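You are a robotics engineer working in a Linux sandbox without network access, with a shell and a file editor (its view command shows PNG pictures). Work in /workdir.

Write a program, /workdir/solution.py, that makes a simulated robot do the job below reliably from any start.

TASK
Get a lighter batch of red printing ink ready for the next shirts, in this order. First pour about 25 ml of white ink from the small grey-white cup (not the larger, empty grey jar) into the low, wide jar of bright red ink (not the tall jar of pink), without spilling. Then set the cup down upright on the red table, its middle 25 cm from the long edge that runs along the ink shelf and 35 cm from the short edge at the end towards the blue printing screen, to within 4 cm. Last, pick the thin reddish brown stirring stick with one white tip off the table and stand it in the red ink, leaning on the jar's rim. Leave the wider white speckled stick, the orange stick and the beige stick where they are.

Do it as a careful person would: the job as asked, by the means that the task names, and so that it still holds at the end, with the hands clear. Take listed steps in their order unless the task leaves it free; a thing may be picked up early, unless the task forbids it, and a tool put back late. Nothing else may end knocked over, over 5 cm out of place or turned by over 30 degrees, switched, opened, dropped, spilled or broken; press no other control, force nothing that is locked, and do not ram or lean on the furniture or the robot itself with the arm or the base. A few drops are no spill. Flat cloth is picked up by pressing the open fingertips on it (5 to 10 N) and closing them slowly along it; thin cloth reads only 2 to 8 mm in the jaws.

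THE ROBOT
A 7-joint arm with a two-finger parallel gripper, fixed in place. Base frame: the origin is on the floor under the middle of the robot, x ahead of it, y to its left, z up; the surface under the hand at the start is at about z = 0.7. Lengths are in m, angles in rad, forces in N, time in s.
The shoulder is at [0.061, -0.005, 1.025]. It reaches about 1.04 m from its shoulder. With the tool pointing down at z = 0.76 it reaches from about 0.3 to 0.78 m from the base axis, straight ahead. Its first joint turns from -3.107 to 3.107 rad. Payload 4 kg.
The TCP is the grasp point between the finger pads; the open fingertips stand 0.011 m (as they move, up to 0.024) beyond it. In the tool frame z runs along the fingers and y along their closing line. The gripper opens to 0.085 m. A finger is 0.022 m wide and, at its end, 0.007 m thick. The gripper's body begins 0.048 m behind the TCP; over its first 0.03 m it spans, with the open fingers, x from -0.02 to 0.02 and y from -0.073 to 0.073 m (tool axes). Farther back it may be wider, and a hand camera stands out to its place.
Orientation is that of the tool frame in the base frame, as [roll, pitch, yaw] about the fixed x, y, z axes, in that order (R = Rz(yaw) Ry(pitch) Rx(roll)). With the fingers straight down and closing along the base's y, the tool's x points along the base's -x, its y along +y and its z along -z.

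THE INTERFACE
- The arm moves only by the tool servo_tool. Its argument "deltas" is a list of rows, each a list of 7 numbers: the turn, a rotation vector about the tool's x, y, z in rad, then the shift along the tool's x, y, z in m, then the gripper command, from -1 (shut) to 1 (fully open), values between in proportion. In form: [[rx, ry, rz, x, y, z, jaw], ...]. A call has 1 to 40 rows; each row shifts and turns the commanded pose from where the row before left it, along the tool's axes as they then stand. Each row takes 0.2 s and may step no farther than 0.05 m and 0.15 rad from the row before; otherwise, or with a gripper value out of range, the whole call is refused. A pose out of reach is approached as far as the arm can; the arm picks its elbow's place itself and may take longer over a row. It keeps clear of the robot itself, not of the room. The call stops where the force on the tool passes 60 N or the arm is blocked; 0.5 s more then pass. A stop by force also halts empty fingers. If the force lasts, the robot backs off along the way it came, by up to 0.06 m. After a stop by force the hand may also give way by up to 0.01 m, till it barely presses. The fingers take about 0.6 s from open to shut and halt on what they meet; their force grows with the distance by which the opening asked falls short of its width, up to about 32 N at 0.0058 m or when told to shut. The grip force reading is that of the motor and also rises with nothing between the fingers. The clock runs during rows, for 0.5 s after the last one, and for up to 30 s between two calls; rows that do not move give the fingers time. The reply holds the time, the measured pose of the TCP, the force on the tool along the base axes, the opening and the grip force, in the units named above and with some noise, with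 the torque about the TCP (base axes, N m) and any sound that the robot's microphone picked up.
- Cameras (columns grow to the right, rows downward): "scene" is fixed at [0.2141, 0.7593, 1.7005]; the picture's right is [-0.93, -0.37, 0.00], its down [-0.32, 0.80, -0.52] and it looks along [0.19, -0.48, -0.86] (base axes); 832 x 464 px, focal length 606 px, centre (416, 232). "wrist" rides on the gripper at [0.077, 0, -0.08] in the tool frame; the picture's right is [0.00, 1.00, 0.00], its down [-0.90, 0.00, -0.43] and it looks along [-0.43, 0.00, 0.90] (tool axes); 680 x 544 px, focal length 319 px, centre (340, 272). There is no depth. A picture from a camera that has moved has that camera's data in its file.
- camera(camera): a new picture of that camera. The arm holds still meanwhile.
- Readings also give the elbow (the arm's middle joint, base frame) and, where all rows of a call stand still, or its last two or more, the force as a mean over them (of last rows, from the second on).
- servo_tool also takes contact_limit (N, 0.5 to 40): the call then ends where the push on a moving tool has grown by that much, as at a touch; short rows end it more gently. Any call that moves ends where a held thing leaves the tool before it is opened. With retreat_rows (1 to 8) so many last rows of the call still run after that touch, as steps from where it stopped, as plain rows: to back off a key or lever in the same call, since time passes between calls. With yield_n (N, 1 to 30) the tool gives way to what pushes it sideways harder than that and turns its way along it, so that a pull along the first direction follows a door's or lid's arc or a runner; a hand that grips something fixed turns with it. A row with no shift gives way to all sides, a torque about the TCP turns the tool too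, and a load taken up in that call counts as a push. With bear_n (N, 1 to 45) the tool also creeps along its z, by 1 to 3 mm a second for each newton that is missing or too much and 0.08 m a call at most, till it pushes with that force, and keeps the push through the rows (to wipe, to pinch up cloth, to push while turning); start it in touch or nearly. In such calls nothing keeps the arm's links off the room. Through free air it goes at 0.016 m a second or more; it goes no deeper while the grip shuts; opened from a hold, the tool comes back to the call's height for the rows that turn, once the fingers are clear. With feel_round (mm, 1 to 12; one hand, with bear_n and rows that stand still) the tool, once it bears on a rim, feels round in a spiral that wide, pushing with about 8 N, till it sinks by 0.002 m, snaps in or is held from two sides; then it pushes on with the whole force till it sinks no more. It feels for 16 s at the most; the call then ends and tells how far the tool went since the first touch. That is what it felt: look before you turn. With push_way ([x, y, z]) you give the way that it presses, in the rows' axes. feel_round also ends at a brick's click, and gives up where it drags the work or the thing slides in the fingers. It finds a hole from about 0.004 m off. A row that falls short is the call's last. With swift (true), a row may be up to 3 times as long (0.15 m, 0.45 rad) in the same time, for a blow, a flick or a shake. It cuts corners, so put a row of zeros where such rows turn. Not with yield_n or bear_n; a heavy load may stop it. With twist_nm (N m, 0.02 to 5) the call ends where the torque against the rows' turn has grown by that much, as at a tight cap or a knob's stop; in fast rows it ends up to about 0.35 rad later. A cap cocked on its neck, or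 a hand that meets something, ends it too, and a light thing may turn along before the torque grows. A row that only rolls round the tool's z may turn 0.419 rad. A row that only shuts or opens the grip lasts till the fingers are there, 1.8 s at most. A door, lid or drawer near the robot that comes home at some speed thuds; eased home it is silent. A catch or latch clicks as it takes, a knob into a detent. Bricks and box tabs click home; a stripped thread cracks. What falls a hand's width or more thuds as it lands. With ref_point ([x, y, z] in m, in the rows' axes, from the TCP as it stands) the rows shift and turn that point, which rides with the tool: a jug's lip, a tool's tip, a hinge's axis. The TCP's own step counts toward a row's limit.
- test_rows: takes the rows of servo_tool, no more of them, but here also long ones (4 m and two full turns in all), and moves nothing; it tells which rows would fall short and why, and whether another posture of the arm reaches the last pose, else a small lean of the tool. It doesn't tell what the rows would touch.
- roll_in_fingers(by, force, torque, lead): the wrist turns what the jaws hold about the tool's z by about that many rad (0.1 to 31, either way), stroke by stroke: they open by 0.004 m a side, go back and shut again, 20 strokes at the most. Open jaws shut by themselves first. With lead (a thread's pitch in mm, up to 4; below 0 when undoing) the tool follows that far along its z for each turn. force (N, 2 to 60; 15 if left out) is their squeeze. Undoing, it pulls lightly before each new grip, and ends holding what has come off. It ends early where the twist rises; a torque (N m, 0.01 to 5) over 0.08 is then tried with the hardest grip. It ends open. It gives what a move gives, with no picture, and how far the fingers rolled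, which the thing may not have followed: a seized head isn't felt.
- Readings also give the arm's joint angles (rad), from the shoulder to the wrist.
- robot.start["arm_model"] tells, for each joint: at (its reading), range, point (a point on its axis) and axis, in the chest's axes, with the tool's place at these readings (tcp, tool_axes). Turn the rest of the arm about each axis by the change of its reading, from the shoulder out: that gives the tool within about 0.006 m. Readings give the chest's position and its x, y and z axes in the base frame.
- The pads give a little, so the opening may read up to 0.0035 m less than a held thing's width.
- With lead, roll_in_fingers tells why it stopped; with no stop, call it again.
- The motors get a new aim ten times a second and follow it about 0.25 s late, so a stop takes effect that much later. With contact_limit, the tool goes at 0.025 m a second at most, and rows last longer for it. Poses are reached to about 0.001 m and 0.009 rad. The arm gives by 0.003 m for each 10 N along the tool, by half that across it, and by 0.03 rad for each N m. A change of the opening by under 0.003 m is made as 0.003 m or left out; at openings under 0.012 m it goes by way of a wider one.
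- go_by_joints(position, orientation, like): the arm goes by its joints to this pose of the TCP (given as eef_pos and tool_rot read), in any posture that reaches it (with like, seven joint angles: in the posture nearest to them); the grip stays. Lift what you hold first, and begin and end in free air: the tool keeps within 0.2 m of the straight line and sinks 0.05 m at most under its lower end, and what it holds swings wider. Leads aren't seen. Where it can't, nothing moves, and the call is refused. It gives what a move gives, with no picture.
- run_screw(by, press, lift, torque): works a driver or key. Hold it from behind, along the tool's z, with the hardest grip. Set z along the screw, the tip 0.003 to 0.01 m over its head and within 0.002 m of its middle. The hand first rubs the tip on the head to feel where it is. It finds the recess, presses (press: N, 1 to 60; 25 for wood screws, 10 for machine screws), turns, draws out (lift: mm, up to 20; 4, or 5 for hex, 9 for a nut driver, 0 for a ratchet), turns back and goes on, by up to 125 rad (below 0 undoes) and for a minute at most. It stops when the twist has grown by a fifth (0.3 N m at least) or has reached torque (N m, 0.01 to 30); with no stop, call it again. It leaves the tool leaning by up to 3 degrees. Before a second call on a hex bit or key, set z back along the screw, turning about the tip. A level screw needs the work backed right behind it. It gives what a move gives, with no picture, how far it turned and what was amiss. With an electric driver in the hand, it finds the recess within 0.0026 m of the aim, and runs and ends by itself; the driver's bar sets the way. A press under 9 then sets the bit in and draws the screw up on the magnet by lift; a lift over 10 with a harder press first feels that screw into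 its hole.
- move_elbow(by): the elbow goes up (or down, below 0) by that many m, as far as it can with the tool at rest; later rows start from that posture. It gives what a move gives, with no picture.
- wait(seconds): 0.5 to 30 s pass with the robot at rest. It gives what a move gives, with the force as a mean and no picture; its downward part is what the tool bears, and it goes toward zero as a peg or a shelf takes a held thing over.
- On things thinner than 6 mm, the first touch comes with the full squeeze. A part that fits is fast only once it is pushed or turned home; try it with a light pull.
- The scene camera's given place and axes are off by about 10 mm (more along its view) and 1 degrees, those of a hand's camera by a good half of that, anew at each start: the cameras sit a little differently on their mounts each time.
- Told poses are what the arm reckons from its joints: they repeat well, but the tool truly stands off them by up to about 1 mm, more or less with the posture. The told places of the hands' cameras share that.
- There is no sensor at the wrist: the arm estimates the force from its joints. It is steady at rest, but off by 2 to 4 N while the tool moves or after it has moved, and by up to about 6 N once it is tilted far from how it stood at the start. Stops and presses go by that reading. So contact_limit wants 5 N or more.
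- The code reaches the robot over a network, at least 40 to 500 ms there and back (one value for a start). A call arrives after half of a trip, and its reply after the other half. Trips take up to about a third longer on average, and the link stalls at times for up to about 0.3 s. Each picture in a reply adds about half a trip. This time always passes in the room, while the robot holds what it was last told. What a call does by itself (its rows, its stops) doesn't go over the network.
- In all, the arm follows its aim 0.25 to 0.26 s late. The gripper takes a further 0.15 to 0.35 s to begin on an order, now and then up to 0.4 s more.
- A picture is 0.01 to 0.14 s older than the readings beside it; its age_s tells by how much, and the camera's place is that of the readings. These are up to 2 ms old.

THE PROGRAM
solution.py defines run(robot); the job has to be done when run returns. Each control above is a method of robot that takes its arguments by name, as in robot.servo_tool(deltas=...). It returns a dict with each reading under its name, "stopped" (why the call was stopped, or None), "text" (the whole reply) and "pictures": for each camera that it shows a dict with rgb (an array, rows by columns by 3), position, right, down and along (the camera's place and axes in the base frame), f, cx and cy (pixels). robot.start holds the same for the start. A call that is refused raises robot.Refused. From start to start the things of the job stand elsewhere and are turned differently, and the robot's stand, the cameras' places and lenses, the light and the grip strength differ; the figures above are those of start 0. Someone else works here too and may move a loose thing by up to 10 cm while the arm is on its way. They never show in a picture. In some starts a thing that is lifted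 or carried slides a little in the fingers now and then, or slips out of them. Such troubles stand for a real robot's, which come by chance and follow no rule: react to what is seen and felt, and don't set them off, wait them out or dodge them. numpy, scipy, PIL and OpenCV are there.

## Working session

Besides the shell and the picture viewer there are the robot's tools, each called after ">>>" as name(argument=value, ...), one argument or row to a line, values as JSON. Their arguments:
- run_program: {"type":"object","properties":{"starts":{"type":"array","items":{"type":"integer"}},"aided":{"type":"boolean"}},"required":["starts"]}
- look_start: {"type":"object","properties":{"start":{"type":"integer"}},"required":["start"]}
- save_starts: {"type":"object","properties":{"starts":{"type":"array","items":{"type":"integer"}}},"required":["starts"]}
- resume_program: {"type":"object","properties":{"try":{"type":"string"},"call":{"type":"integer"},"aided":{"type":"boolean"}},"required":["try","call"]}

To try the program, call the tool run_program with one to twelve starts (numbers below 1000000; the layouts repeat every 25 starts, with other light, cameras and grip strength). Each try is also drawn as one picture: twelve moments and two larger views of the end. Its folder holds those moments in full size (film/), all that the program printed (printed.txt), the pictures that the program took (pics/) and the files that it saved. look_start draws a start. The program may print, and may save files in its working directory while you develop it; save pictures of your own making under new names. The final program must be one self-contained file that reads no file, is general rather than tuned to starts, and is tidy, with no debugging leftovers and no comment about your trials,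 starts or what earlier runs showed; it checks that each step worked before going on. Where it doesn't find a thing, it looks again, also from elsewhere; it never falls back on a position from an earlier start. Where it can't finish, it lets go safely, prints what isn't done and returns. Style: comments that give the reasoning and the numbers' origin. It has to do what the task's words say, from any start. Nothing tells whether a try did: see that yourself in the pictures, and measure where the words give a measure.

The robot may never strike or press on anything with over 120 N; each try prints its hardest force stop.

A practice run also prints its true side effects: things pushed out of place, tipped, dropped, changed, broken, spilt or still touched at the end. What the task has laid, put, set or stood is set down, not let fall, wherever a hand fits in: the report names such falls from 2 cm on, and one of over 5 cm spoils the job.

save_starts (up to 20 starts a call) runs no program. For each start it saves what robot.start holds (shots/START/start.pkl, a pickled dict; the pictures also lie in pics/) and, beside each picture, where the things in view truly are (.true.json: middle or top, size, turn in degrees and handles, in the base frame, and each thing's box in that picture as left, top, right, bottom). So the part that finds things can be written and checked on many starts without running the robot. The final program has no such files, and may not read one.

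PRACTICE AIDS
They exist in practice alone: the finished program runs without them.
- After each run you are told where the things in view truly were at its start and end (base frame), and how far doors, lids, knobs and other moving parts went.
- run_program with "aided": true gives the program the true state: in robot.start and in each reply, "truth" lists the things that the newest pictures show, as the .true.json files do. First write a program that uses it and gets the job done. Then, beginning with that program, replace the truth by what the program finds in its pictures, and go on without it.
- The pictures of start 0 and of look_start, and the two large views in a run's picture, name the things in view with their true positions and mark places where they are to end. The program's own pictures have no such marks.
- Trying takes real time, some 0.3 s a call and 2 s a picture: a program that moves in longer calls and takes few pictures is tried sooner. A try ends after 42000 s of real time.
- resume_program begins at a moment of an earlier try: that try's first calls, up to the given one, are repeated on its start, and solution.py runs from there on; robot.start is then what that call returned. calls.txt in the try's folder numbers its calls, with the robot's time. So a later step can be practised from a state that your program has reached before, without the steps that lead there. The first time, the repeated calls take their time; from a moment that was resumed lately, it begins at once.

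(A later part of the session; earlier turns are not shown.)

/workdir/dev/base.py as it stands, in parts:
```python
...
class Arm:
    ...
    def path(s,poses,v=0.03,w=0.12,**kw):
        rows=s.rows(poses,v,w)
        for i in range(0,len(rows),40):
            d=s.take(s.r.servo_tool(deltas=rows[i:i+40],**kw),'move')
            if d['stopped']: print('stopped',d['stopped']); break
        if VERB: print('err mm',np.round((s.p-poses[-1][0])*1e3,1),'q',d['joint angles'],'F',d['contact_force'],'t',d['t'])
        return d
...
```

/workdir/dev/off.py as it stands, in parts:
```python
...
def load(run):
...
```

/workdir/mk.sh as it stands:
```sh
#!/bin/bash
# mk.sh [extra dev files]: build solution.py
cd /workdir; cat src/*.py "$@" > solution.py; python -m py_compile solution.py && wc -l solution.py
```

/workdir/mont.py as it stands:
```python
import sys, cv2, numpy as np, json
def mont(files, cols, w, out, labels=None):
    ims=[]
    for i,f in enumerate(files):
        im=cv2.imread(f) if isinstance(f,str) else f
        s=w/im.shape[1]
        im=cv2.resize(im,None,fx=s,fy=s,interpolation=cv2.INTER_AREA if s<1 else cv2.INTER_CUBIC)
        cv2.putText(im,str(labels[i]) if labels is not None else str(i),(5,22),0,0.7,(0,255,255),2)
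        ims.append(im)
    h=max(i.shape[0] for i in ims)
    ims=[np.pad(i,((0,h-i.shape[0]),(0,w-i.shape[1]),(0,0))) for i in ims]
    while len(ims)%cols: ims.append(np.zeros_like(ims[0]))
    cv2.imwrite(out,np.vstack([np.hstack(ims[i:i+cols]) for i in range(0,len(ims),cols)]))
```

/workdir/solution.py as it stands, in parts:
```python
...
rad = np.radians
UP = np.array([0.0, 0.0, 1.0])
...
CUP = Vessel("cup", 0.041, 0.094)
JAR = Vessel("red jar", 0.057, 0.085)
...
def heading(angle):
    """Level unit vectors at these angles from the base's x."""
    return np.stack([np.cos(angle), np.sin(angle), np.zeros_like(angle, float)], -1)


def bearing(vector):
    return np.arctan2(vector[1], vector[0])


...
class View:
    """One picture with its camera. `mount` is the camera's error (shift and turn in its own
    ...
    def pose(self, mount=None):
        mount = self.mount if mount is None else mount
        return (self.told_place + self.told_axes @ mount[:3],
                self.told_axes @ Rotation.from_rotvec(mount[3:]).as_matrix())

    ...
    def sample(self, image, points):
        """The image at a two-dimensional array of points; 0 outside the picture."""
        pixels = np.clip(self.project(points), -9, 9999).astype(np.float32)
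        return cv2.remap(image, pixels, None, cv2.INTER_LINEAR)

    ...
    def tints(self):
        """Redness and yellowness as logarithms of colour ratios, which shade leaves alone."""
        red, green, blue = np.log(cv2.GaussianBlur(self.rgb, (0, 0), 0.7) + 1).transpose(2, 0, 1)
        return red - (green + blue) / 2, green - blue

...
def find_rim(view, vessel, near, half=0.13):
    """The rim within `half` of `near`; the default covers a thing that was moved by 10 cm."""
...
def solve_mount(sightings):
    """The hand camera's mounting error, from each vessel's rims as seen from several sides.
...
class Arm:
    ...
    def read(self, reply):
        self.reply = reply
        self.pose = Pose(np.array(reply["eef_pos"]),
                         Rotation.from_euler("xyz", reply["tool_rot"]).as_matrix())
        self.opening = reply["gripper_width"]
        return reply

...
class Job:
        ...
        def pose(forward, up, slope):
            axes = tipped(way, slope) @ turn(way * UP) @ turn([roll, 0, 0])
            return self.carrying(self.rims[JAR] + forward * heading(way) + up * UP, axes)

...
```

View /workdir/v/m.png

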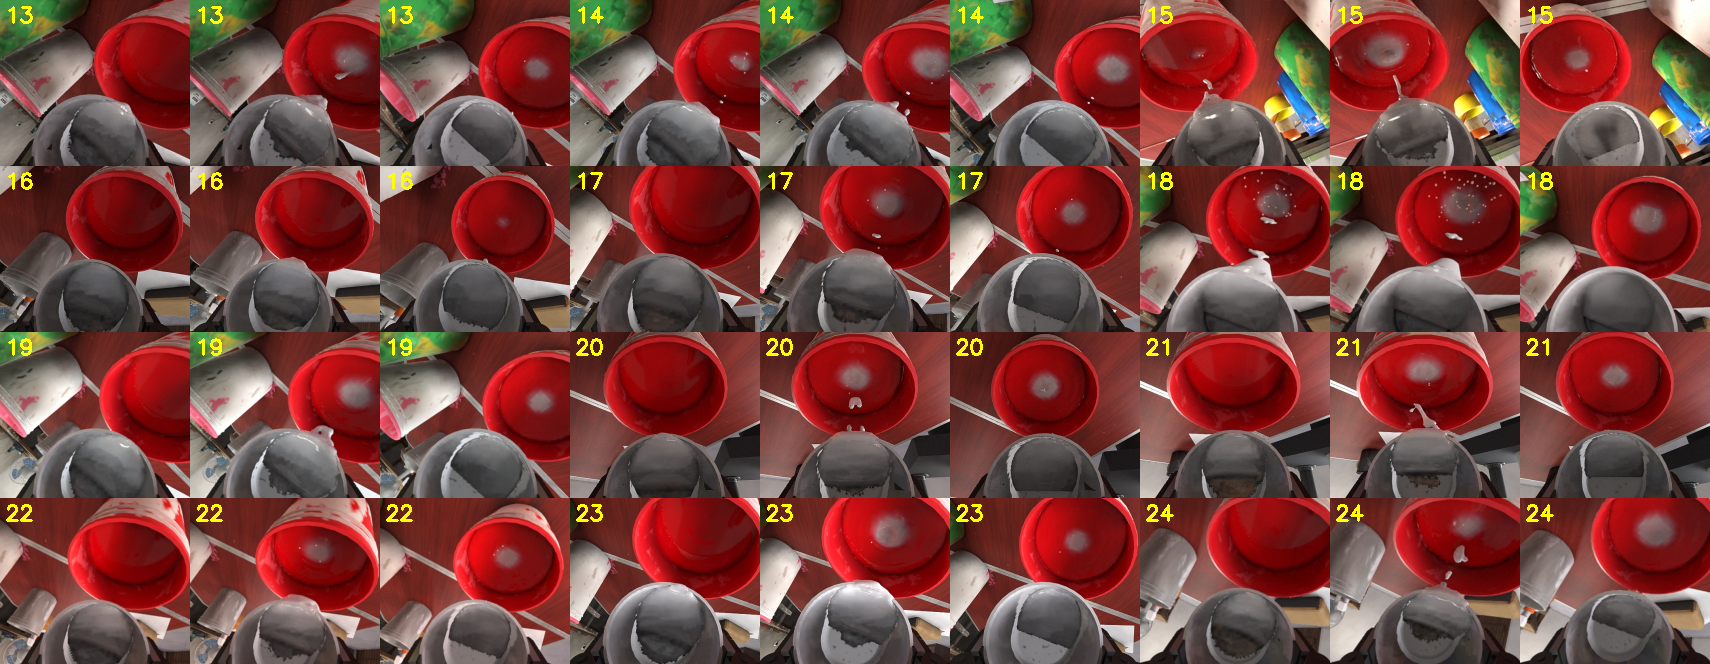

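View /workdir/v/m2.png

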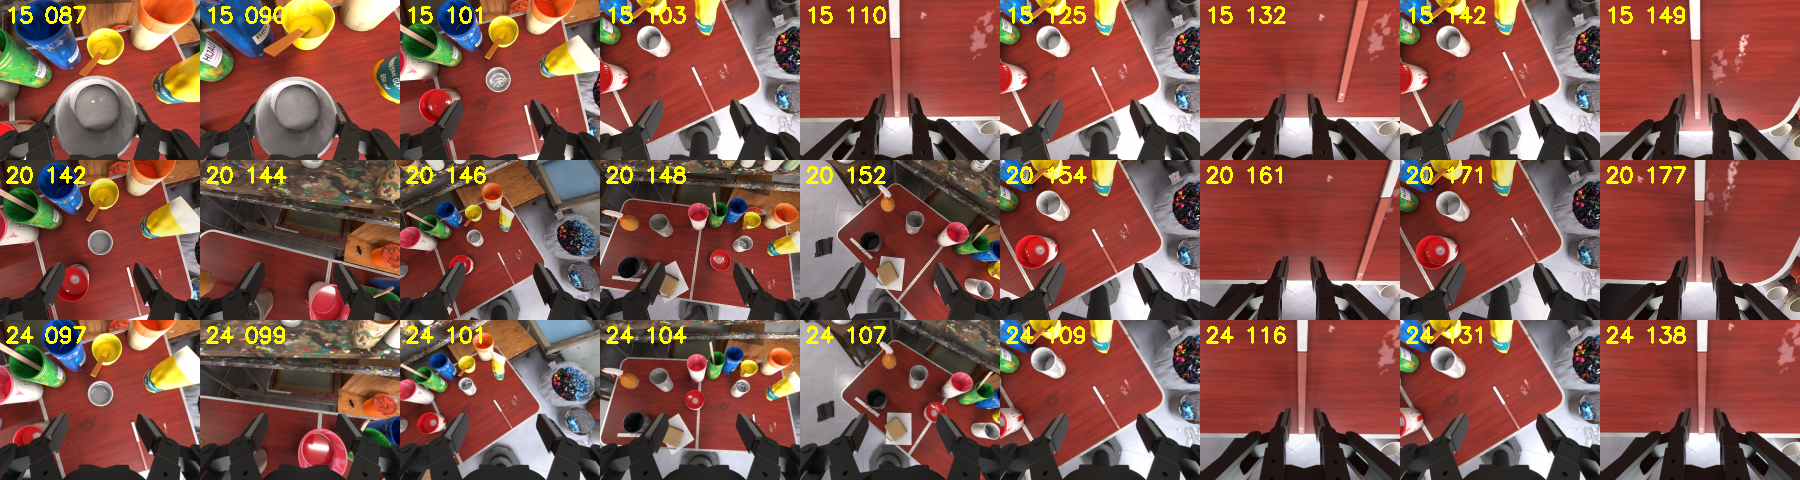

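```bash
cd /workdir && python3 - <<'EOF'
import glob,json,numpy as np,cv2
from mont import mont
ims=[];lab=[]
for d,ks in (('runs/038_start16','059 061 064 066 071 074 076 079 084 086'),):
    fs=sorted(glob.glob(d+'/pics/*_wrist.png'))
    fs=[f for f in fs if '055'<f.split('/')[-1][:3]<'090']
    ims+=fs; lab+=[d[-2:]+' '+f.split('/')[-1][:3] for f in fs]
    for f in fs:
        j=json.load(open(f[:-4]+'.json')); print(f[-13:],j['position'],j['along'],j['down'])
mont(ims,4,440,'v/m.png',lab)
EOF
sed -n 36,70p runs/038_start16/calls.txt | tr '\n' ';'; cat dev/x_dose.py; cat dev/wrap.py
```

```text
056_wrist.png [0.2224, 0.5247, 0.9953] [0.2518, -0.0231, -0.9675] [-0.9645, 0.0757, -0.2528]
057_wrist.png [0.2223, 0.5246, 0.9955] [0.2519, -0.023, -0.9675] [-0.9645, 0.0756, -0.2529]
059_wrist.png [0.4136, 0.4893, 0.9319] [-0.561, 0.3477, -0.7512] [-0.8018, -0.0028, 0.5976]
061_wrist.png [0.433, 0.4805, 0.8852] [-0.737, 0.4324, -0.5194] [-0.6077, -0.0878, 0.7893]
064_wrist.png [0.4344, 0.4784, 0.8796] [-0.7528, 0.4413, -0.4884] [-0.5833, -0.1036, 0.8056]
066_wrist.png [0.4351, 0.4795, 0.881] [-0.7475, 0.441, -0.4968] [-0.5887, -0.0935, 0.8029]
071_wrist.png [0.4213, 0.4855, 0.9123] [-0.6377, 0.3888, -0.6649] [-0.73, -0.0293, 0.6829]
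074_wrist.png [0.4214, 0.4854, 0.9115] [-0.642, 0.3919, -0.6589] [-0.726, -0.0344, 0.6869]
076_wrist.png [0.4222, 0.4846, 0.9116] [-0.6369, 0.3896, -0.6653] [-0.7315, -0.0328, 0.6811]
079_wrist.png [0.4212, 0.485, 0.9111] [-0.6415, 0.3853, -0.6633] [-0.7283, -0.0342, 0.6844]
084_wrist.png [0.5899, 0.338, 0.9931] [0.2247, 0.128, -0.966] [-0.8352, -0.4854, -0.2586]
086_wrist.png [0.5921, 0.3414, 0.9064] [0.2187, 0.124, -0.9679] [-0.837, -0.4859, -0.2514]
36 91.2 s wait;37 91.3 s camera;38 94.4 s servo_tool;39 94.5 s camera;40 95.0 s test_rows;41 98.4 s servo_tool;42 98.5 s camera;43 98.9 s camera;44 102.0 s servo_tool;45 102.1 s camera;46 103.6 s servo_tool;47 103.7 s camera;48 105.2 s servo_tool;49 105.4 s camera;50 107.0 s servo_tool;51 107.1 s camera;52 108.8 s servo_tool;53 114.2 s wait;54 118.5 s servo_tool;55 118.7 s camera;56 122.6 s servo_tool;57 122.7 s camera;58 126.6 s servo_tool;59 126.7 s camera;60 130.6 s servo_tool;61 130.8 s camera;62 133.4 s servo_tool;63 133.6 s test_rows;64 138.1 s servo_tool;65 138.2 s camera;66 140.5 s servo_tool;67 140.6 s camera;68 143.3 s servo_tool;69 144.6 s servo_tool;70 145.7 s wait;
LIP_AHEAD = 0.085
SIDES = rad([-45, 45])
def jar_match(*a): return 1
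def white_share(*a): return 0.2
_confirm = Job.confirm
Job.confirm = lambda s, v, w: s.look() if (v is JAR and s.load is CUP) else _confirm(s, v, w)
_drain = Job.drain
def drain(job, plan, tilt):
    t0 = job.robot.t; r = _drain(job, plan, tilt)
    print('fill', round(job.fill, 1), 'aim', round(np.degrees(tilt), 1), 'tilt', round(np.degrees(job.cup_tilt()), 1), 'true', true_of(job, TN[CUP])['tilt'], 'dt', round(job.robot.t - t0, 1))
    return r
Job.drain = drain
def _run(robot):
    job = Job(robot); job.attempt(job.survey); job.attempt(job.pour)
    print('after', job.check_cup())


# ================= development only
import pickle, time, traceback, sys
TRACE = open('trace.txt', 'w')
class Rec:
    def __init__(s, robot):
        s._r = robot; s.start = robot.start; s.Refused = robot.Refused; s.log = [('start', robot.start)]; s.t = 0
    def __getattr__(s, name):
        f = getattr(s._r, name)
        def call(**kw):
            st = [x.name for x in traceback.extract_stack()[:-1] if x.name not in ('call', 'run', 'do', '<module>', 'wrapped', 'run_rows')]
            tag = '/'.join(st[-4:])
            try: d = f(**kw)
            except s._r.Refused as e:
                print('REFUSED', name, tag, str(e)[:200], file=TRACE); raise
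            s.t = d.get('t', s.t)
            if name == 'test_rows':
                if 'every row' not in d['text']: print('  test_rows:', d['text'][:160].replace('\n', ' '), file=TRACE)
            else:
                d = dict(d); d['call'] = (name, kw); s.log.append((tag, d))
            if d.get('stopped'): print(f'[{s.t}] stop in {tag}:', d['stopped'][:60], d.get('eef_pos'), file=TRACE)
            if 'sound' in d.get('text', '').lower(): print(f'[{s.t}] SOUND', tag, [l for l in d['text'].split('\n') if 'sound' in l.lower()])
            return d
        return call
def trace(cls, name, show):
    f = getattr(cls, name)
    def wrapped(self, *a, **k):
        t0 = time.process_time(); r = f(self, *a, **k)
        try: print(f'[{self.robot.t}] {name}:', show(self, r, *a, **k), file=TRACE, flush=True)
        except Exception as e: print('trace failed', name, repr(e))
        return r
    setattr(cls, name, wrapped)
mm = lambda v: np.round(np.array(v, float) * 1e3, 1).tolist()
def true_of(job, name):
    for _, d in reversed(job.robot.log):
        for t in d.get('truth') or []:
            if t['name'] == name and not (name == 'stirring stick' and abs(t['size'][2] - 0.215) > 0.001): return t
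TN = {CUP: 'white mixing cup', JAR: 'red ink jar'}
def err(job, v):
    t = true_of(job, TN[v]); return mm(job.rims[v] - [*t['centre'][:2], 0.7 + v.height]) if t else mm(job.rims[v])
trace(Job, 'calibrate', lambda j, r: ('mount', mm(j.arm.mount[:3]), np.round(np.degrees(j.arm.mount[3:]), 2).tolist(), err(j, CUP), err(j, JAR)))
def spot_show(j, r):
    tb = true_of(j, 'folding table')
    if not tb: return mm(j.spot)
    y = rad(tb['yaw']); o = j.spot - tb['top']
    return 'uv', mm([o @ heading(y), o @ heading(y + np.pi / 2)]), 'half', mm(j.table.half)
trace(Job, 'find_spot', spot_show)
trace(Job, 'see', lambda j, r, v, view: (v.name, None if r is None else mm(r), err(j, v)))
trace(Job, 'search', lambda j, r, v, views: (v.name, r, err(j, v) if r else None))
def choose_show(j, r, options, what, but=None):
    lab = r[1]; lab = lab if isinstance(lab, tuple) else (lab,)
    az = bearing(r[0][1].place)
    return what, [round(np.degrees(l)) if np.ndim(l) == 0 else mm(l - j.spot) for l in lab if l is not None], 'az', round(np.degrees(az)), 'room', mm(j.clearance(r[0], but)), 'stretch', mm(j.arm.stretch(r[0]))
trace(Job, 'choose', choose_show)
def cup_show(j, r):
    p = j.load_pose(); t = true_of(j, TN[CUP])
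    return 'hold', mm(j.hold.place), 'ml', r and round(float(r), 1), 'w', j.arm.opening, j.arm.reply['gripper_force'], t and (mm(p.place - 0.047 * p.axes[:, 2] - t['centre']), t['tilt'])
trace(Job, 'check_cup', cup_show)
def stick_show(j, r, *a):
    t = true_of(j, 'stirring stick'); r = j.stick
    return r and (mm(r.place - 0.1075 * r.axes[:, 0] - (t['centre'] if t else 0)), round(float(np.degrees(bearing(r.axes[:, 0]))), 1), t and t['yaw'])
trace(Job, 'search_stick', stick_show)
def kind(ink): return 'paste' if ink is PASTE else 'runny' if ink is RUNNY else None
trace(Job, 'check_tipped_cup', lambda j, r, view: (kind(r), 'tilt', round(float(np.degrees(j.cup_tilt())), 2), 'true', (true_of(j, TN[CUP]) or {}).get('tilt'), mm(j.hold.place), j.arm.opening))
trace(Job, 'drain', lambda j, r, plan, tilt: (r, 'aim', round(float(np.degrees(tilt)), 2), 'fill', round(float(j.fill), 1)))
_white, _match = white_share, jar_match
def white_share(*a):
    r = _white(*a); print('   white', round(r * 100), end='', file=TRACE); return r
_over = ink_runs_over
def ink_runs_over(*a):
    r = _over(*a); print('   over', r, end='', file=TRACE); return r
def jar_match(*a):
    r = _match(*a); print('   match', round(r, 2), end='', file=TRACE); return r
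_run = run
def run(robot):
    rec = Rec(robot)
    try: _run(rec)
    except Exception: traceback.print_exc(file=sys.stdout)
    finally:
        print('end at', rec.t, 'calls', len(rec.log), 'low elbow', min(d['elbow'][2] for _, d in rec.log if 'elbow' in d)); pickle.dump(rec.log, open('log.pkl', 'wb'))
def sag_show(j, r):
    p = j.load_pose(); t = true_of(j, 'stirring stick')
    return 'sag', round(float(np.degrees(np.arcsin(np.clip(-j.hold.axes[0, 2], -1, 1)))), 1), 'tilt', round(float(np.degrees(np.arccos(-p.axes[2, 0]))), 1), t and (t['tilt'], mm(p.place - 0.1075 * p.axes[:, 0] + 0.002 * p.axes[:, 2] - t['centre']))
trace(Job, 'check_stick', sag_show)
trace(Job, 'stick_leans', lambda j, r: r)
```

View /workdir/v/m.png

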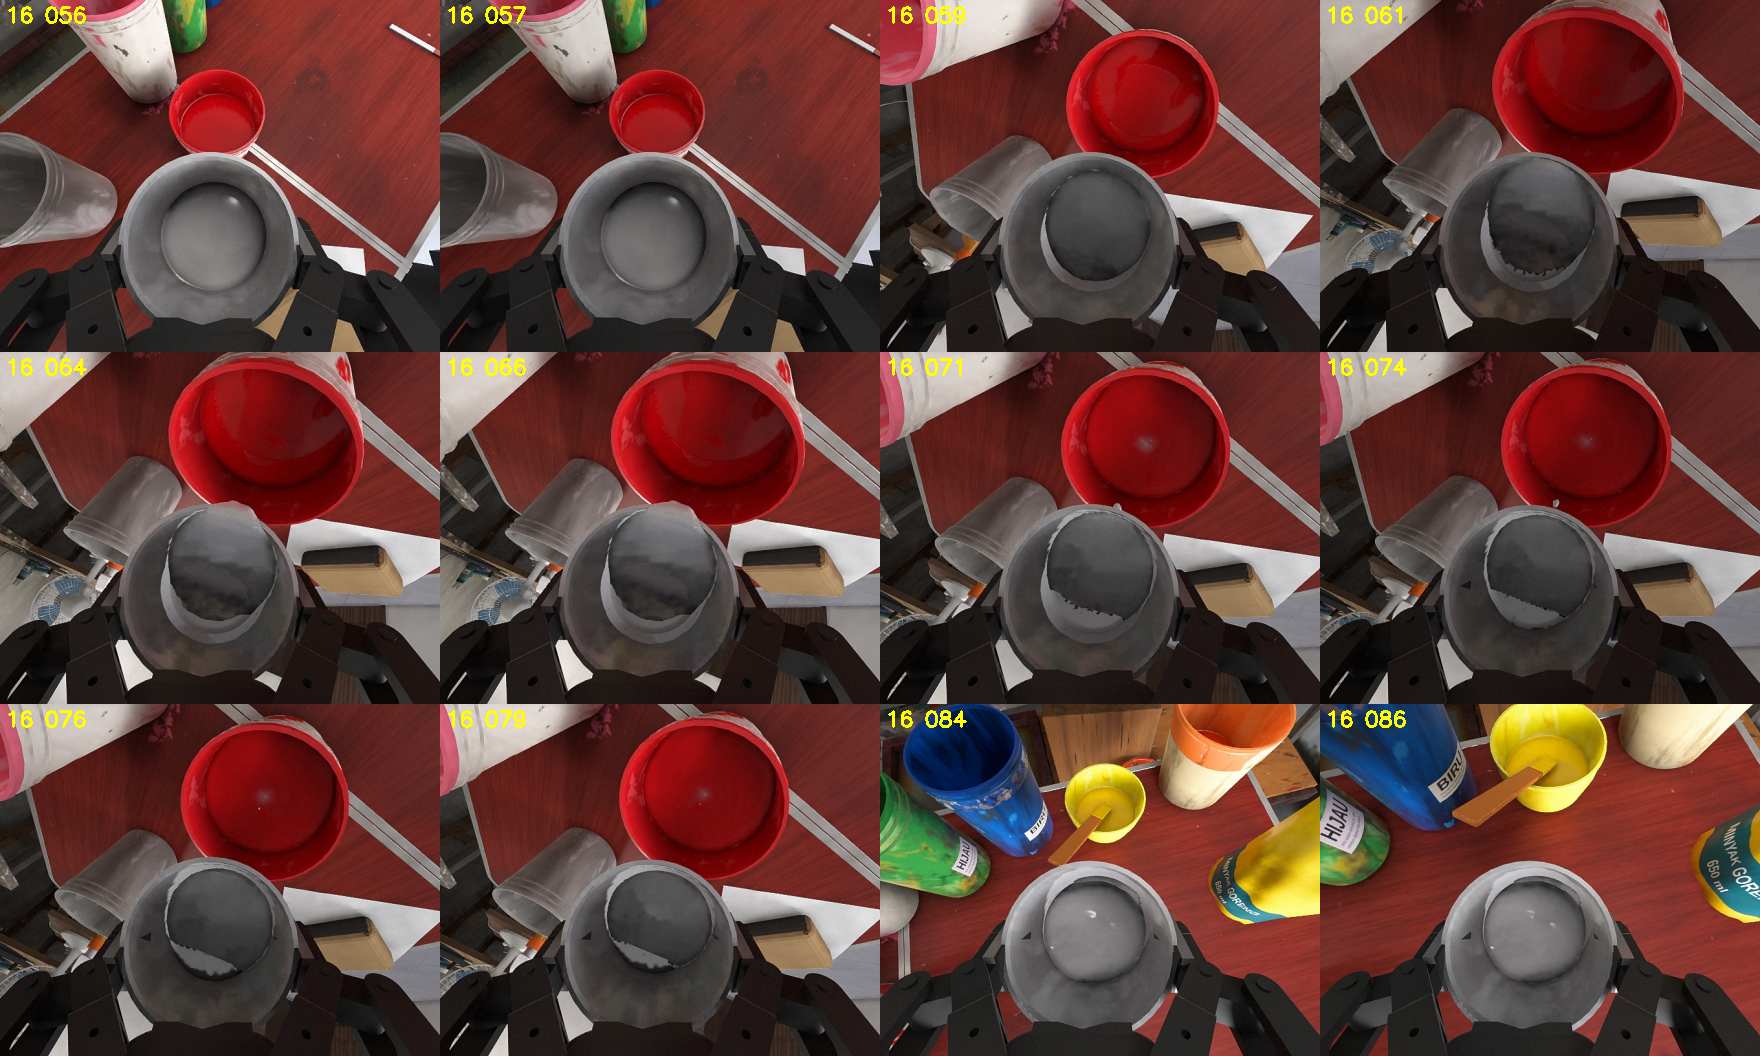

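```bash
cd /workdir && cat > t121.py <<'EOF'
# unwrap the jar's inner wall in the pour pictures
import sys,glob,json,cv2,numpy as np
exec(open('solution.py').read())
from mont import mont
def view(f,mount):
    j=json.load(open(f[:-4]+'.json')); j['rgb']=cv2.imread(f)[...,::-1]; return View(j,mount)
J={13:(.518,.571),14:(.591,.467),15:(.469,.543),16:(.354,.513),17:(.437,.44),18:(.57,.341),19:(.519,.552),20:(.414,.349),21:(.5,0),22:(.51,.398),23:(.566,.424),24:(.401,.489)}
C={13:(.265,.705),14:(.529,.577),15:(.366,.366),16:(.263,.296),17:(.244,.554),18:(.366,.482),19:(.269,.756),20:(.378,.514),21:(.513,.143),22:(.321,.405),23:(.479,.514),24:(.583,.452)}
import pickle,os
def get(s):
    d=glob.glob(f'runs/03[89]_start{s}')[0]
    fs=sorted(glob.glob(d+'/pics/*_wrist.png')); js=[json.load(open(f[:-4]+'.json')) for f in fs]
    c=f'v/cal{s}.pkl'
    if not os.path.exists(c):
        vs=[view(f,np.zeros(6)) for f in fs[:12]]
        rims={JAR:np.array([*J[s],.785]),CUP:np.array([*C[s],.794])}
        si={v:list(filter(None,(find_rim(w,v,r,0.03) for w in vs))) for v,r in rims.items()}
        m,ci,mi=solve_mount(si); pickle.dump((m,ci[JAR]),open(c,'wb'))
    m,rim=pickle.load(open(c,'rb'))
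    p=[f for f,j in zip(fs,js) if j['position'][2]<0.96 and j['down'][2]>0.3 and j['along'][2]>-0.86][:8]
    return m,rim,p,fs
if __name__=='__main__':
    ims=[];lab=[]
    for s in J:
        m,rim,p,fs=get(s)
        row=[]
        for k in (0,1,4,7):
            v=view(p[k],m); far=bearing(rim-v.pose()[0])
            a=far+rad(np.linspace(-70,70,100)); dep=np.arange(0.02,0.07,0.0002)
            pts=rim+0.052*heading(a)[None]-dep[:,None,None]*UP
            im=v.sample(v.rgb,pts); im=np.clip(im*255/np.percentile(im[...,0],98),0,255)
            row.append(im[...,::-1].astype(np.uint8))
        ims.append(np.hstack(row)); lab.append(s)
    mont(ims,4,440,'v/m.png',lab)
EOF
python3 t121.py
```

```text
(no output)
```

View /workdir/v/m.png

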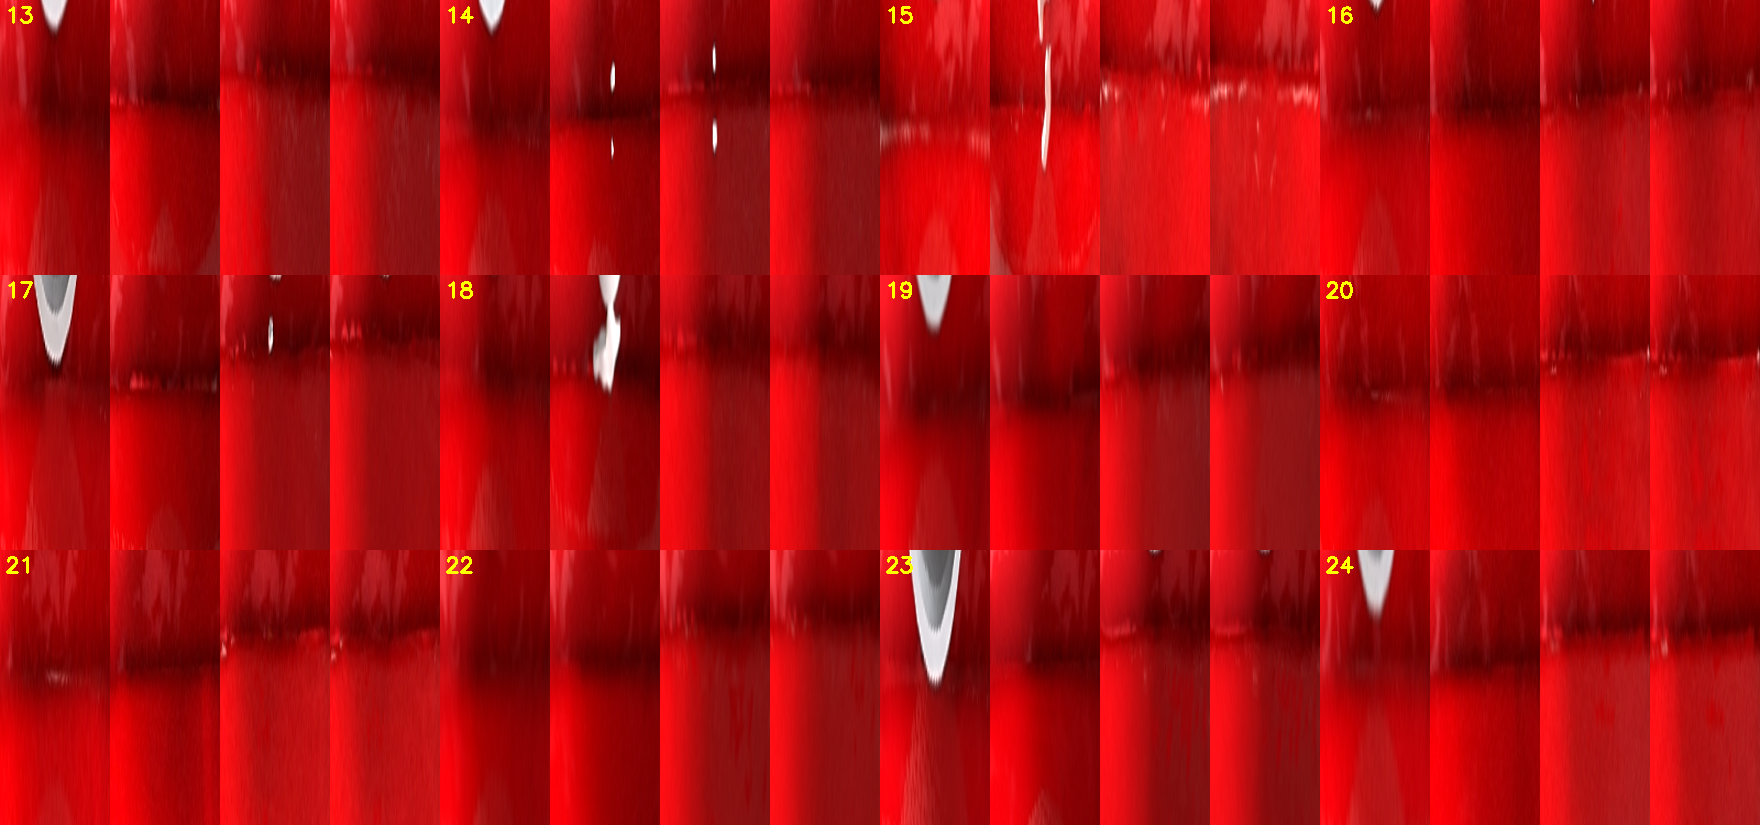

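```bash
cd /workdir && cp solution.py dev/clean_039.py && sed -i "s#exec(open('solution.py').read())#exec(open('dev/clean_039.py').read())#" t121.py && cat > t122.py <<'EOF'
from t121 import *
dep=np.arange(0.022,0.056,0.0002)
def level(v,rim):
    far=bearing(rim-v.pose()[0]); a=far+rad(np.linspace(-70,70,100))
    pts=rim+0.052*heading(a)[None]-dep[:,None,None]*UP
    im=np.log(v.sample(v.rgb[...,0],pts)+5); ok=v.sample(v.tints[0],pts).min(0)>0.8
    prof=np.median(ndimage.gaussian_filter1d(im[:,ok],5,axis=0,order=1),axis=1)
    return dep[prof.argmax()]*1e3
if __name__=='__main__':
  for s in J:
    m,rim,p,fs=get(s)
    tl=[np.degrees(np.arccos(-view(f,m).pose()[1][2,2])) for f in p]
    L=[level(view(f,m),rim) for f in p]
    print(s,np.round(L[0],1),np.round(L[0]-np.array(L[1:]),1),np.round(tl[:5],1))
EOF
python3 t122.py; ./mk.sh dev/wrap.py dev/x_dose.py
```

```text
13 45.2 [ 5.6  6.   8.2 10.   9.4  9.   9. ] [44.7 66.1 67.6 67.6 55.9]
14 45.6 [3.6 5.4 7.8 6.6 6.4 6.6 6. ] [44.8 66.3 67.7 67.3 55.8]
15 43.0 [3.4 5.2 6.2 9.4 8.2 7.6 7.6] [41.7 63.1 64.2 64.5 52.5]
16 43.8 [0.6 0.8 2.4 6.6 7.4 8.  3.4] [42.1 59.4 61.5 60.9 49.1]
17 43.0 [0.  3.6 5.2 8.8 7.2 9.8 8.4] [41.5 61.7 63.5 63.4 51.2]
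18 41.2 [1.4 4.  6.  5.2 5.2 5.2 6.2] [41.2 55.2 56.2 56.8 44.7]
19 46.0 [1.  3.8 4.6 7.6 9.4 8.8 9.2] [44.3 63.8 65.  65.  53.2]
20 44.0 [0.8 4.8 6.2 9.4 9.  9.2 9.2] [40.  58.  58.9 59.3 47.4]
21 46.6 [ 3.2  6.   7.6 11.  11.2 11.2 11. ] [40.3 66.3 67.8 67.8 55.9]
22 43.8 [ 1.2  4.6  5.4  9.4  7.8  9.2 10. ] [40.8 63.6 64.4 64.3 52.7]
23 41.8 [0.  1.8 3.8 4.6 4.  3.6 4. ] [41.1 64.8 65.7 66.5 54.3]
24 44.6 [3.  4.4 5.4 9.  9.  8.8 8.6] [41.9 71.1 72.6 76.9 65.3]
1553 solution.py
```

>>> run_program(
  starts=[16,22,14],
  aided=true,
)

```text
start 16: the program ran to its end; ended at 133 s after 63 calls; force stops 0; side effects: spilled 21 ml or g; white cup is still touched; something was spilt; picture: runs/040_start16/film.png
truly, at the start (base frame, m): white mixing cup middle [0.263, 0.296, 0.747], turned -152.0 degrees; red ink jar middle [0.354, 0.513, 0.743], turned 63.0 degrees; folding table top [0.403, 0.332, 0.7], turned -45.0 degrees; stirring stick middle [0.476, 0.108, 0.702], turned -45.0 degrees; red jar top [0.354, 0.513, 0.704], turned 63.0 degrees
truly, at the end (base frame, m): white mixing cup middle [0.396, 0.499, 0.848], turned -110.0 degrees; red ink jar middle [0.354, 0.513, 0.743], turned 63.0 degrees; folding table top [0.403, 0.332, 0.7], turned -45.0 degrees; stirring stick middle [0.476, 0.108, 0.702], turned -45.0 degrees; pink jar middle [0.47, 0.619, 0.778], turned -45.0 degrees; stirring stick middle [0.566, 0.577, 0.811], turned 179.0 degrees; green jar middle [0.566, 0.561, 0.78], turned -45.0 degrees; empty grey jar middle [0.267, 0.713, 0.766], turned -45.0 degrees; blue jar middle [0.667, 0.518, 0.778], turned -45.0 degrees; paper sheet middle [0.115, 0.429, 0.7], its own corners [[0.026, 0.349, 0.7], [0.176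, 0.325, 0.7], [0.205, 0.509, 0.7], [0.055, 0.533, 0.7]], 100% lying open; stirring stick middle [0.704, 0.413, 0.757], turned -86.0 degrees; sponge middle [0.097, 0.429, 0.718]; yellow mixing cup middle [0.747, 0.416, 0.729], turned -45.0 degrees; open mixing tub middle [0.011, 0.612, 0.748], turned -45.0 degrees
fill 146.7 aim 74.1 tilt 74.0 true 74 dt 12.2
after None
end at 133.0 calls 62 low elbow 1.126

start 22: the program ran to its end; ended at 125 s after 65 calls; force stops 0; side effects: spilled 25 ml or g; white cup is still touched; something was spilt; picture: runs/040_start22/film.png
truly, at the start (base frame, m): white mixing cup middle [0.321, 0.405, 0.747], turned -59.0 degrees; red ink jar middle [0.51, 0.398, 0.743], turned -135.0 degrees; folding table top [0.509, 0.368, 0.7], turned -45.0 degrees; stirring stick middle [0.582, 0.143, 0.702], turned -45.0 degrees; sponge middle [0.203, 0.465, 0.718]; paper sheet middle [0.221, 0.465, 0.7], its own corners [[0.132, 0.385, 0.7], [0.282, 0.361, 0.7], [0.311, 0.545, 0.7], [0.161, 0.568, 0.7]], 100% lying open; open mixing tub middle [0.116, 0.647, 0.748], turned -45.0 degrees
truly, at the end (base frame, m): white mixing cup middle [0.547, 0.371, 0.849], turned -67.0 degrees; red ink jar middle [0.51, 0.398, 0.743], turned -135.0 degrees; folding table top [0.509, 0.368, 0.7], turned -45.0 degrees; stirring stick middle [0.582, 0.143, 0.702], turned -45.0 degrees; green jar middle [0.672, 0.597, 0.78], turned -45.0 degrees; stirring stick middle [0.672, 0.613, 0.811], turned 179.0 degrees; stirring stick middle [0.81, 0.448, 0.757], turned -86.0 degrees; pink jar middle [0.575, 0.655, 0.778], turned -45.0 degrees; blue jar middle [0.773, 0.554, 0.778], turned -45.0 degrees; oil pouch middle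 [0.845, 0.233, 0.802], turned -45.0 degrees; yellow mixing cup middle [0.853, 0.452, 0.729], turned -45.0 degrees; paper sheet middle [0.221, 0.465, 0.7], its own corners [[0.132, 0.385, 0.7], [0.282, 0.361, 0.7], [0.311, 0.545, 0.7], [0.161, 0.568, 0.7]], 100% lying open; sponge middle [0.203, 0.465, 0.718]; empty grey jar middle [0.373, 0.748, 0.766], turned -45.0 degrees
fill 126.7 aim 71.9 tilt 72.1 true 72 dt 11.9
after 103.91236125703898
end at 124.8 calls 64 low elbow 1.1679

start 14: the program ran to its end; ended at 143 s after 63 calls; force stops 0; side effects: spilled 26 ml or g; white cup is still touched; something was spilt; picture: runs/040_start14/film.png
truly, at the start (base frame, m): white mixing cup middle [0.529, 0.577, 0.747], turned 54.0 degrees; red ink jar middle [0.591, 0.467, 0.743], turned 44.0 degrees; folding table top [0.544, 0.403, 0.7], turned -45.0 degrees; stirring stick middle [0.617, 0.179, 0.702], turned -45.0 degrees
truly, at the end (base frame, m): white mixing cup middle [0.621, 0.436, 0.85], turned 54.0 degrees; red ink jar middle [0.591, 0.467, 0.743], turned 44.0 degrees; folding table top [0.544, 0.403, 0.7], turned -45.0 degrees; stirring stick middle [0.617, 0.179, 0.702], turned -45.0 degrees; stirring stick middle [0.707, 0.648, 0.811], turned 179.0 degrees; green jar middle [0.707, 0.632, 0.78], turned -45.0 degrees; stirring stick middle [0.846, 0.484, 0.757], turned -86.0 degrees; blue jar middle [0.808, 0.589, 0.778], turned -45.0 degrees; pink jar middle [0.611, 0.69, 0.778], turned -45.0 degrees; yellow mixing cup middle [0.889, 0.488, 0.729], turned -45.0 degrees; oil pouch middle [0.88, 0.269, 0.802], turned -45.0 degrees; paper sheet middle [0.256, 0.5, 0.7], its own corners [[0.167, 0.42, 0.7],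 [0.317, 0.396, 0.7], [0.346, 0.58, 0.7], [0.196, 0.604, 0.7]], 100% lying open; sponge middle [0.238, 0.5, 0.718]; orange jar middle [1.022, 0.397, 0.763], turned -45.0 degrees; empty grey jar middle [0.408, 0.784, 0.766], turned -45.0 degrees
fill 130.6 aim 77.8 tilt 77.8 true 78 dt 13.3
after None
end at 142.8 calls 62 low elbow 1.1588
```

```bash
cd /workdir && python3 - <<'EOF'
import glob,json,numpy as np,cv2
from mont import mont
ims=[];lab=[]
for d in ('runs/038_start16','runs/040_start16','runs/040_start14','runs/039_start20'):
    fs=sorted(glob.glob(d+'/pics/*_wrist.png'))
    js=[json.load(open(f[:-4]+'.json')) for f in fs]
    p=[(f,j) for f,j in zip(fs,js) if j['position'][2]<0.96 and j['down'][2]>0.1 and j['along'][2]>-0.9][:8]
    print(d,len(p))
    for k in (0,1,2,3,4,7):
        ims.append(cv2.imread(p[k][0])[:500,60:620]); lab.append(d[5:8]+' '+d[-2:]+' '+str(k))
mont(ims,6,290,'v/m.png',lab)
EOF
grep -h "check_tipped\|check_cup\|drain" runs/040_start16/trace.txt | cut -c1-200; ls runs | wc -l; ls runs | cut -c1-3 | uniq -c | tr '\n' ' '
```

```text
runs/038_start16 8
runs/040_start16 8
runs/040_start14 8
runs/039_start20 8
[90.9] check_cup: ('hold', [-0.2, 0.8, -20.8], 'ml', 147.0, 'w', 0.0788, 35.4, ([-0.2, -0.7, -0.2], 0))
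[94.3] check_cup: ('hold', [-0.3, 0.7, -20.9], 'ml', 146.7, 'w', 0.0788, 35.6, ([0.4, 0.1, -0.3], 1))
[97.6] check_cup: ('hold', [0.2, 1.2, -20.7], 'ml', 146.9, 'w', 0.0788, 35.9, ([-0.5, -0.1, -0.2], 0))
[101.4] check_tipped_cup: ('paste', 'tilt', 54.94, 'true', 55, [0.4, 0.8, -21.1], 0.0788)
[103.0] check_tipped_cup: ('paste', 'tilt', 72.83, 'true', 73, [0.6, 0.6, -21.2], 0.0788)
   over False[104.5] check_tipped_cup: ('paste', 'tilt', 73.92, 'true', 74, [0.4, 0.7, -21.3], 0.0788)
   over False[106.3] check_tipped_cup: ('paste', 'tilt', 74.28, 'true', 74, [0.6, 0.6, -21.6], 0.0788)
   over True[113.6] drain: (True, 'aim', 74.14, 'fill', 146.7)
[133.0] check_cup: ('hold', [4.0, 0.9, -17.9], 'ml', None, 'w', 0.0775, 31.5, ([-4.8, -2.2, -1.3], 8))
191
      1 002       1 003       1 004       1 005       1 006       6 007       3 008      12 009       3 010       6 011       2 012       2 013       2 014       2 015       4 016       8 017       6 018      10 019      12 020      12 021      12 022      12 023       1 024       1 025       2 026       8 027       2 028       2 029       5 030       5 031       4 032      12 033      12 034       1 035       1 036       1 037       4 038       8 039       3 040 
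```

View /workdir/v/m.png

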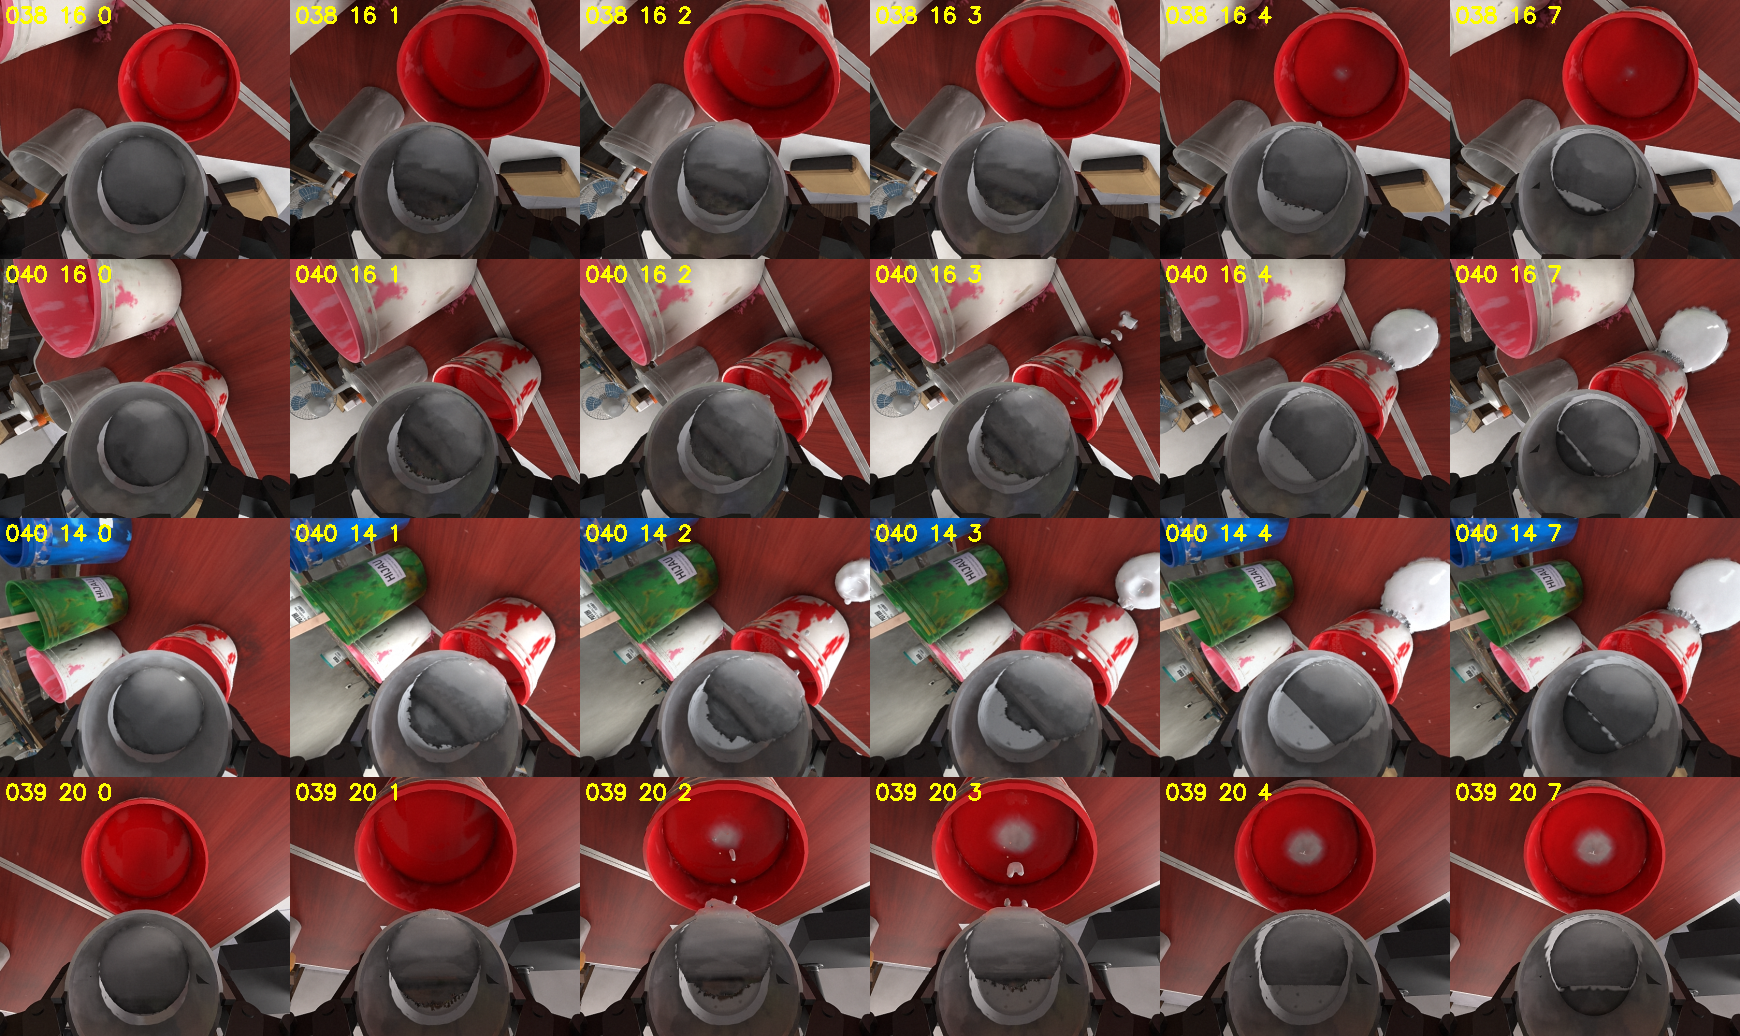

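```bash
cd /workdir && cat dev/x_rear.py; cat dev/x_scale.py; ls -la runs/040_start16; grep choose runs/040_start16/trace.txt
```

```text
def mini(robot):
    job = Job.__new__(Job); arm = job.arm = Arm.__new__(Arm); job.robot = arm.robot = robot
    arm.jaw = -1; arm.mount = np.zeros(6); arm.read(robot.start); arm.shoulder = np.array([0.061, 0, 1.025]); arm.hand_length = 0.3
    job.rims = {JAR: np.array([0.418, 0.387, 0.785])}; job.load = CUP; job.views = []
    job.hold = Pose(np.array([0, -0.5, -22.0]) / 1e3, tool_axes(0, GRASP_LEAN))
    return job, rad([13, -20])
def snap(job):
    job.robot.camera(camera='scene'); job.robot.camera(camera='wrist')
def finish(job, rock=0):
    arm = job.arm
    above, standing, _ = job.cup_down_poses(np.array([0.577, 0.35]), rad(31))
    arm.move(arm.sweep(raised(arm.pose, above.place[2]), above)); snap(job)
    arm.move([shifted(standing, 0.02 * UP)], step=0.015); snap(job)
    arm.feel([shifted(standing, 0.01 * UP), shifted(standing, -0.012 * UP)], 6, 0.003); snap(job)
    job.let_go(); snap(job)
def _run(robot):
    job, plan = mini(robot); arm = job.arm
    job.tip(plan, 0)
    finish(job)

RNG = np.random.default_rng(1); W = {}
def weigh(self, tag, home, n=160):
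    out = []
    for k in range(n):
        a = Pose(home.place + RNG.normal(size=3) * 0.006, turn(RNG.normal(size=3) * 0.02) @ home.axes)
        self.arm.move([a, home], 0.015, 0.05)
        r = self.arm.wait(0.5); out.append(r['mean force'] + r['wrist_torque'])
        if k == 10 and time.time() - weigh.t0 > 300: break
    W[tag] = np.array(out); pickle.dump(W, open('w.pkl', 'wb'))
    print(tag, len(out), W[tag].mean(0).round(2), W[tag].std(0).round(2), 'real', round(time.time() - T0))
def big(self):
    plan = self.reach_jar(); self.tilt = 0
    for t in (30, 60): self.tip(plan, rad(t)); self.confirm(JAR, 0.008)
    r0 = self.jar_room(); self.tip(plan, rad(86)); t0 = self.robot.t; F = []
    while self.robot.t < t0 + 9:
        q = self.jar_room(); r = self.arm.wait(0.5); F.append((round(r['t'] - t0, 1), round(r0 - q), r['mean force'][2]))
    self.tip(plan, rad(60)); self.arm.wait(1); print('big', round(r0 - self.jar_room(), 1), F); self.tip(plan, 0)
    self.arm.wait(4); self.check_cup()
def _run(robot):
    global T0; T0 = time.time()
    job = Job(robot); job.attempt(job.survey); job.attempt(job.take_cup); job.reach_jar(); home = job.arm.pose
    weigh.t0 = time.time(); weigh(job, 'full', home)
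    job.attempt(job.pour); print('poured', job.poured, 'fill', job.fill); job.arm.wait(4); job.check_cup()
    big(job); job.travel(home); weigh.t0 = time.time(); weigh(job, 'less', home)
    job.attempt(job.set_cup_down); job.arm.jump(raised(home, 1.0)); job.travel(home); weigh.t0 = time.time(); weigh(job, 'none', home)
total 35572
drwxr-xr-x   4 agent agent     4096 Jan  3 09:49 .
drwxr-xr-x 193 agent agent     4096 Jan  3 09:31 ..
-rw-r--r--   1 agent agent     1230 Jan  1  1970 calls.txt
drwxr-xr-x   2 agent agent     4096 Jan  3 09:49 film
-rw-r--r--   1 agent agent  1686364 Jan  1  1970 film.png
-rw-r--r--   1 agent agent 34630768 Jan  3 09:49 log.pkl
drwxr-xr-x   2 agent agent     4096 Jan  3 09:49 pics
-rw-r--r--   1 agent agent       95 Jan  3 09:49 printed.txt
-rw-r--r--   1 agent agent    77297 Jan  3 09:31 solution.py
-rw-r--r--   1 agent agent     1865 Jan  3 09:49 trace.txt
[75.4] choose: ('take the cup', [-12], 'az', 53, 'room', 43.1, 'stretch', 0.0)
[94.3] choose: ('pour', [25, -45], 'az', 52, 'room', 17.6, 'stretch', 0.0)
```

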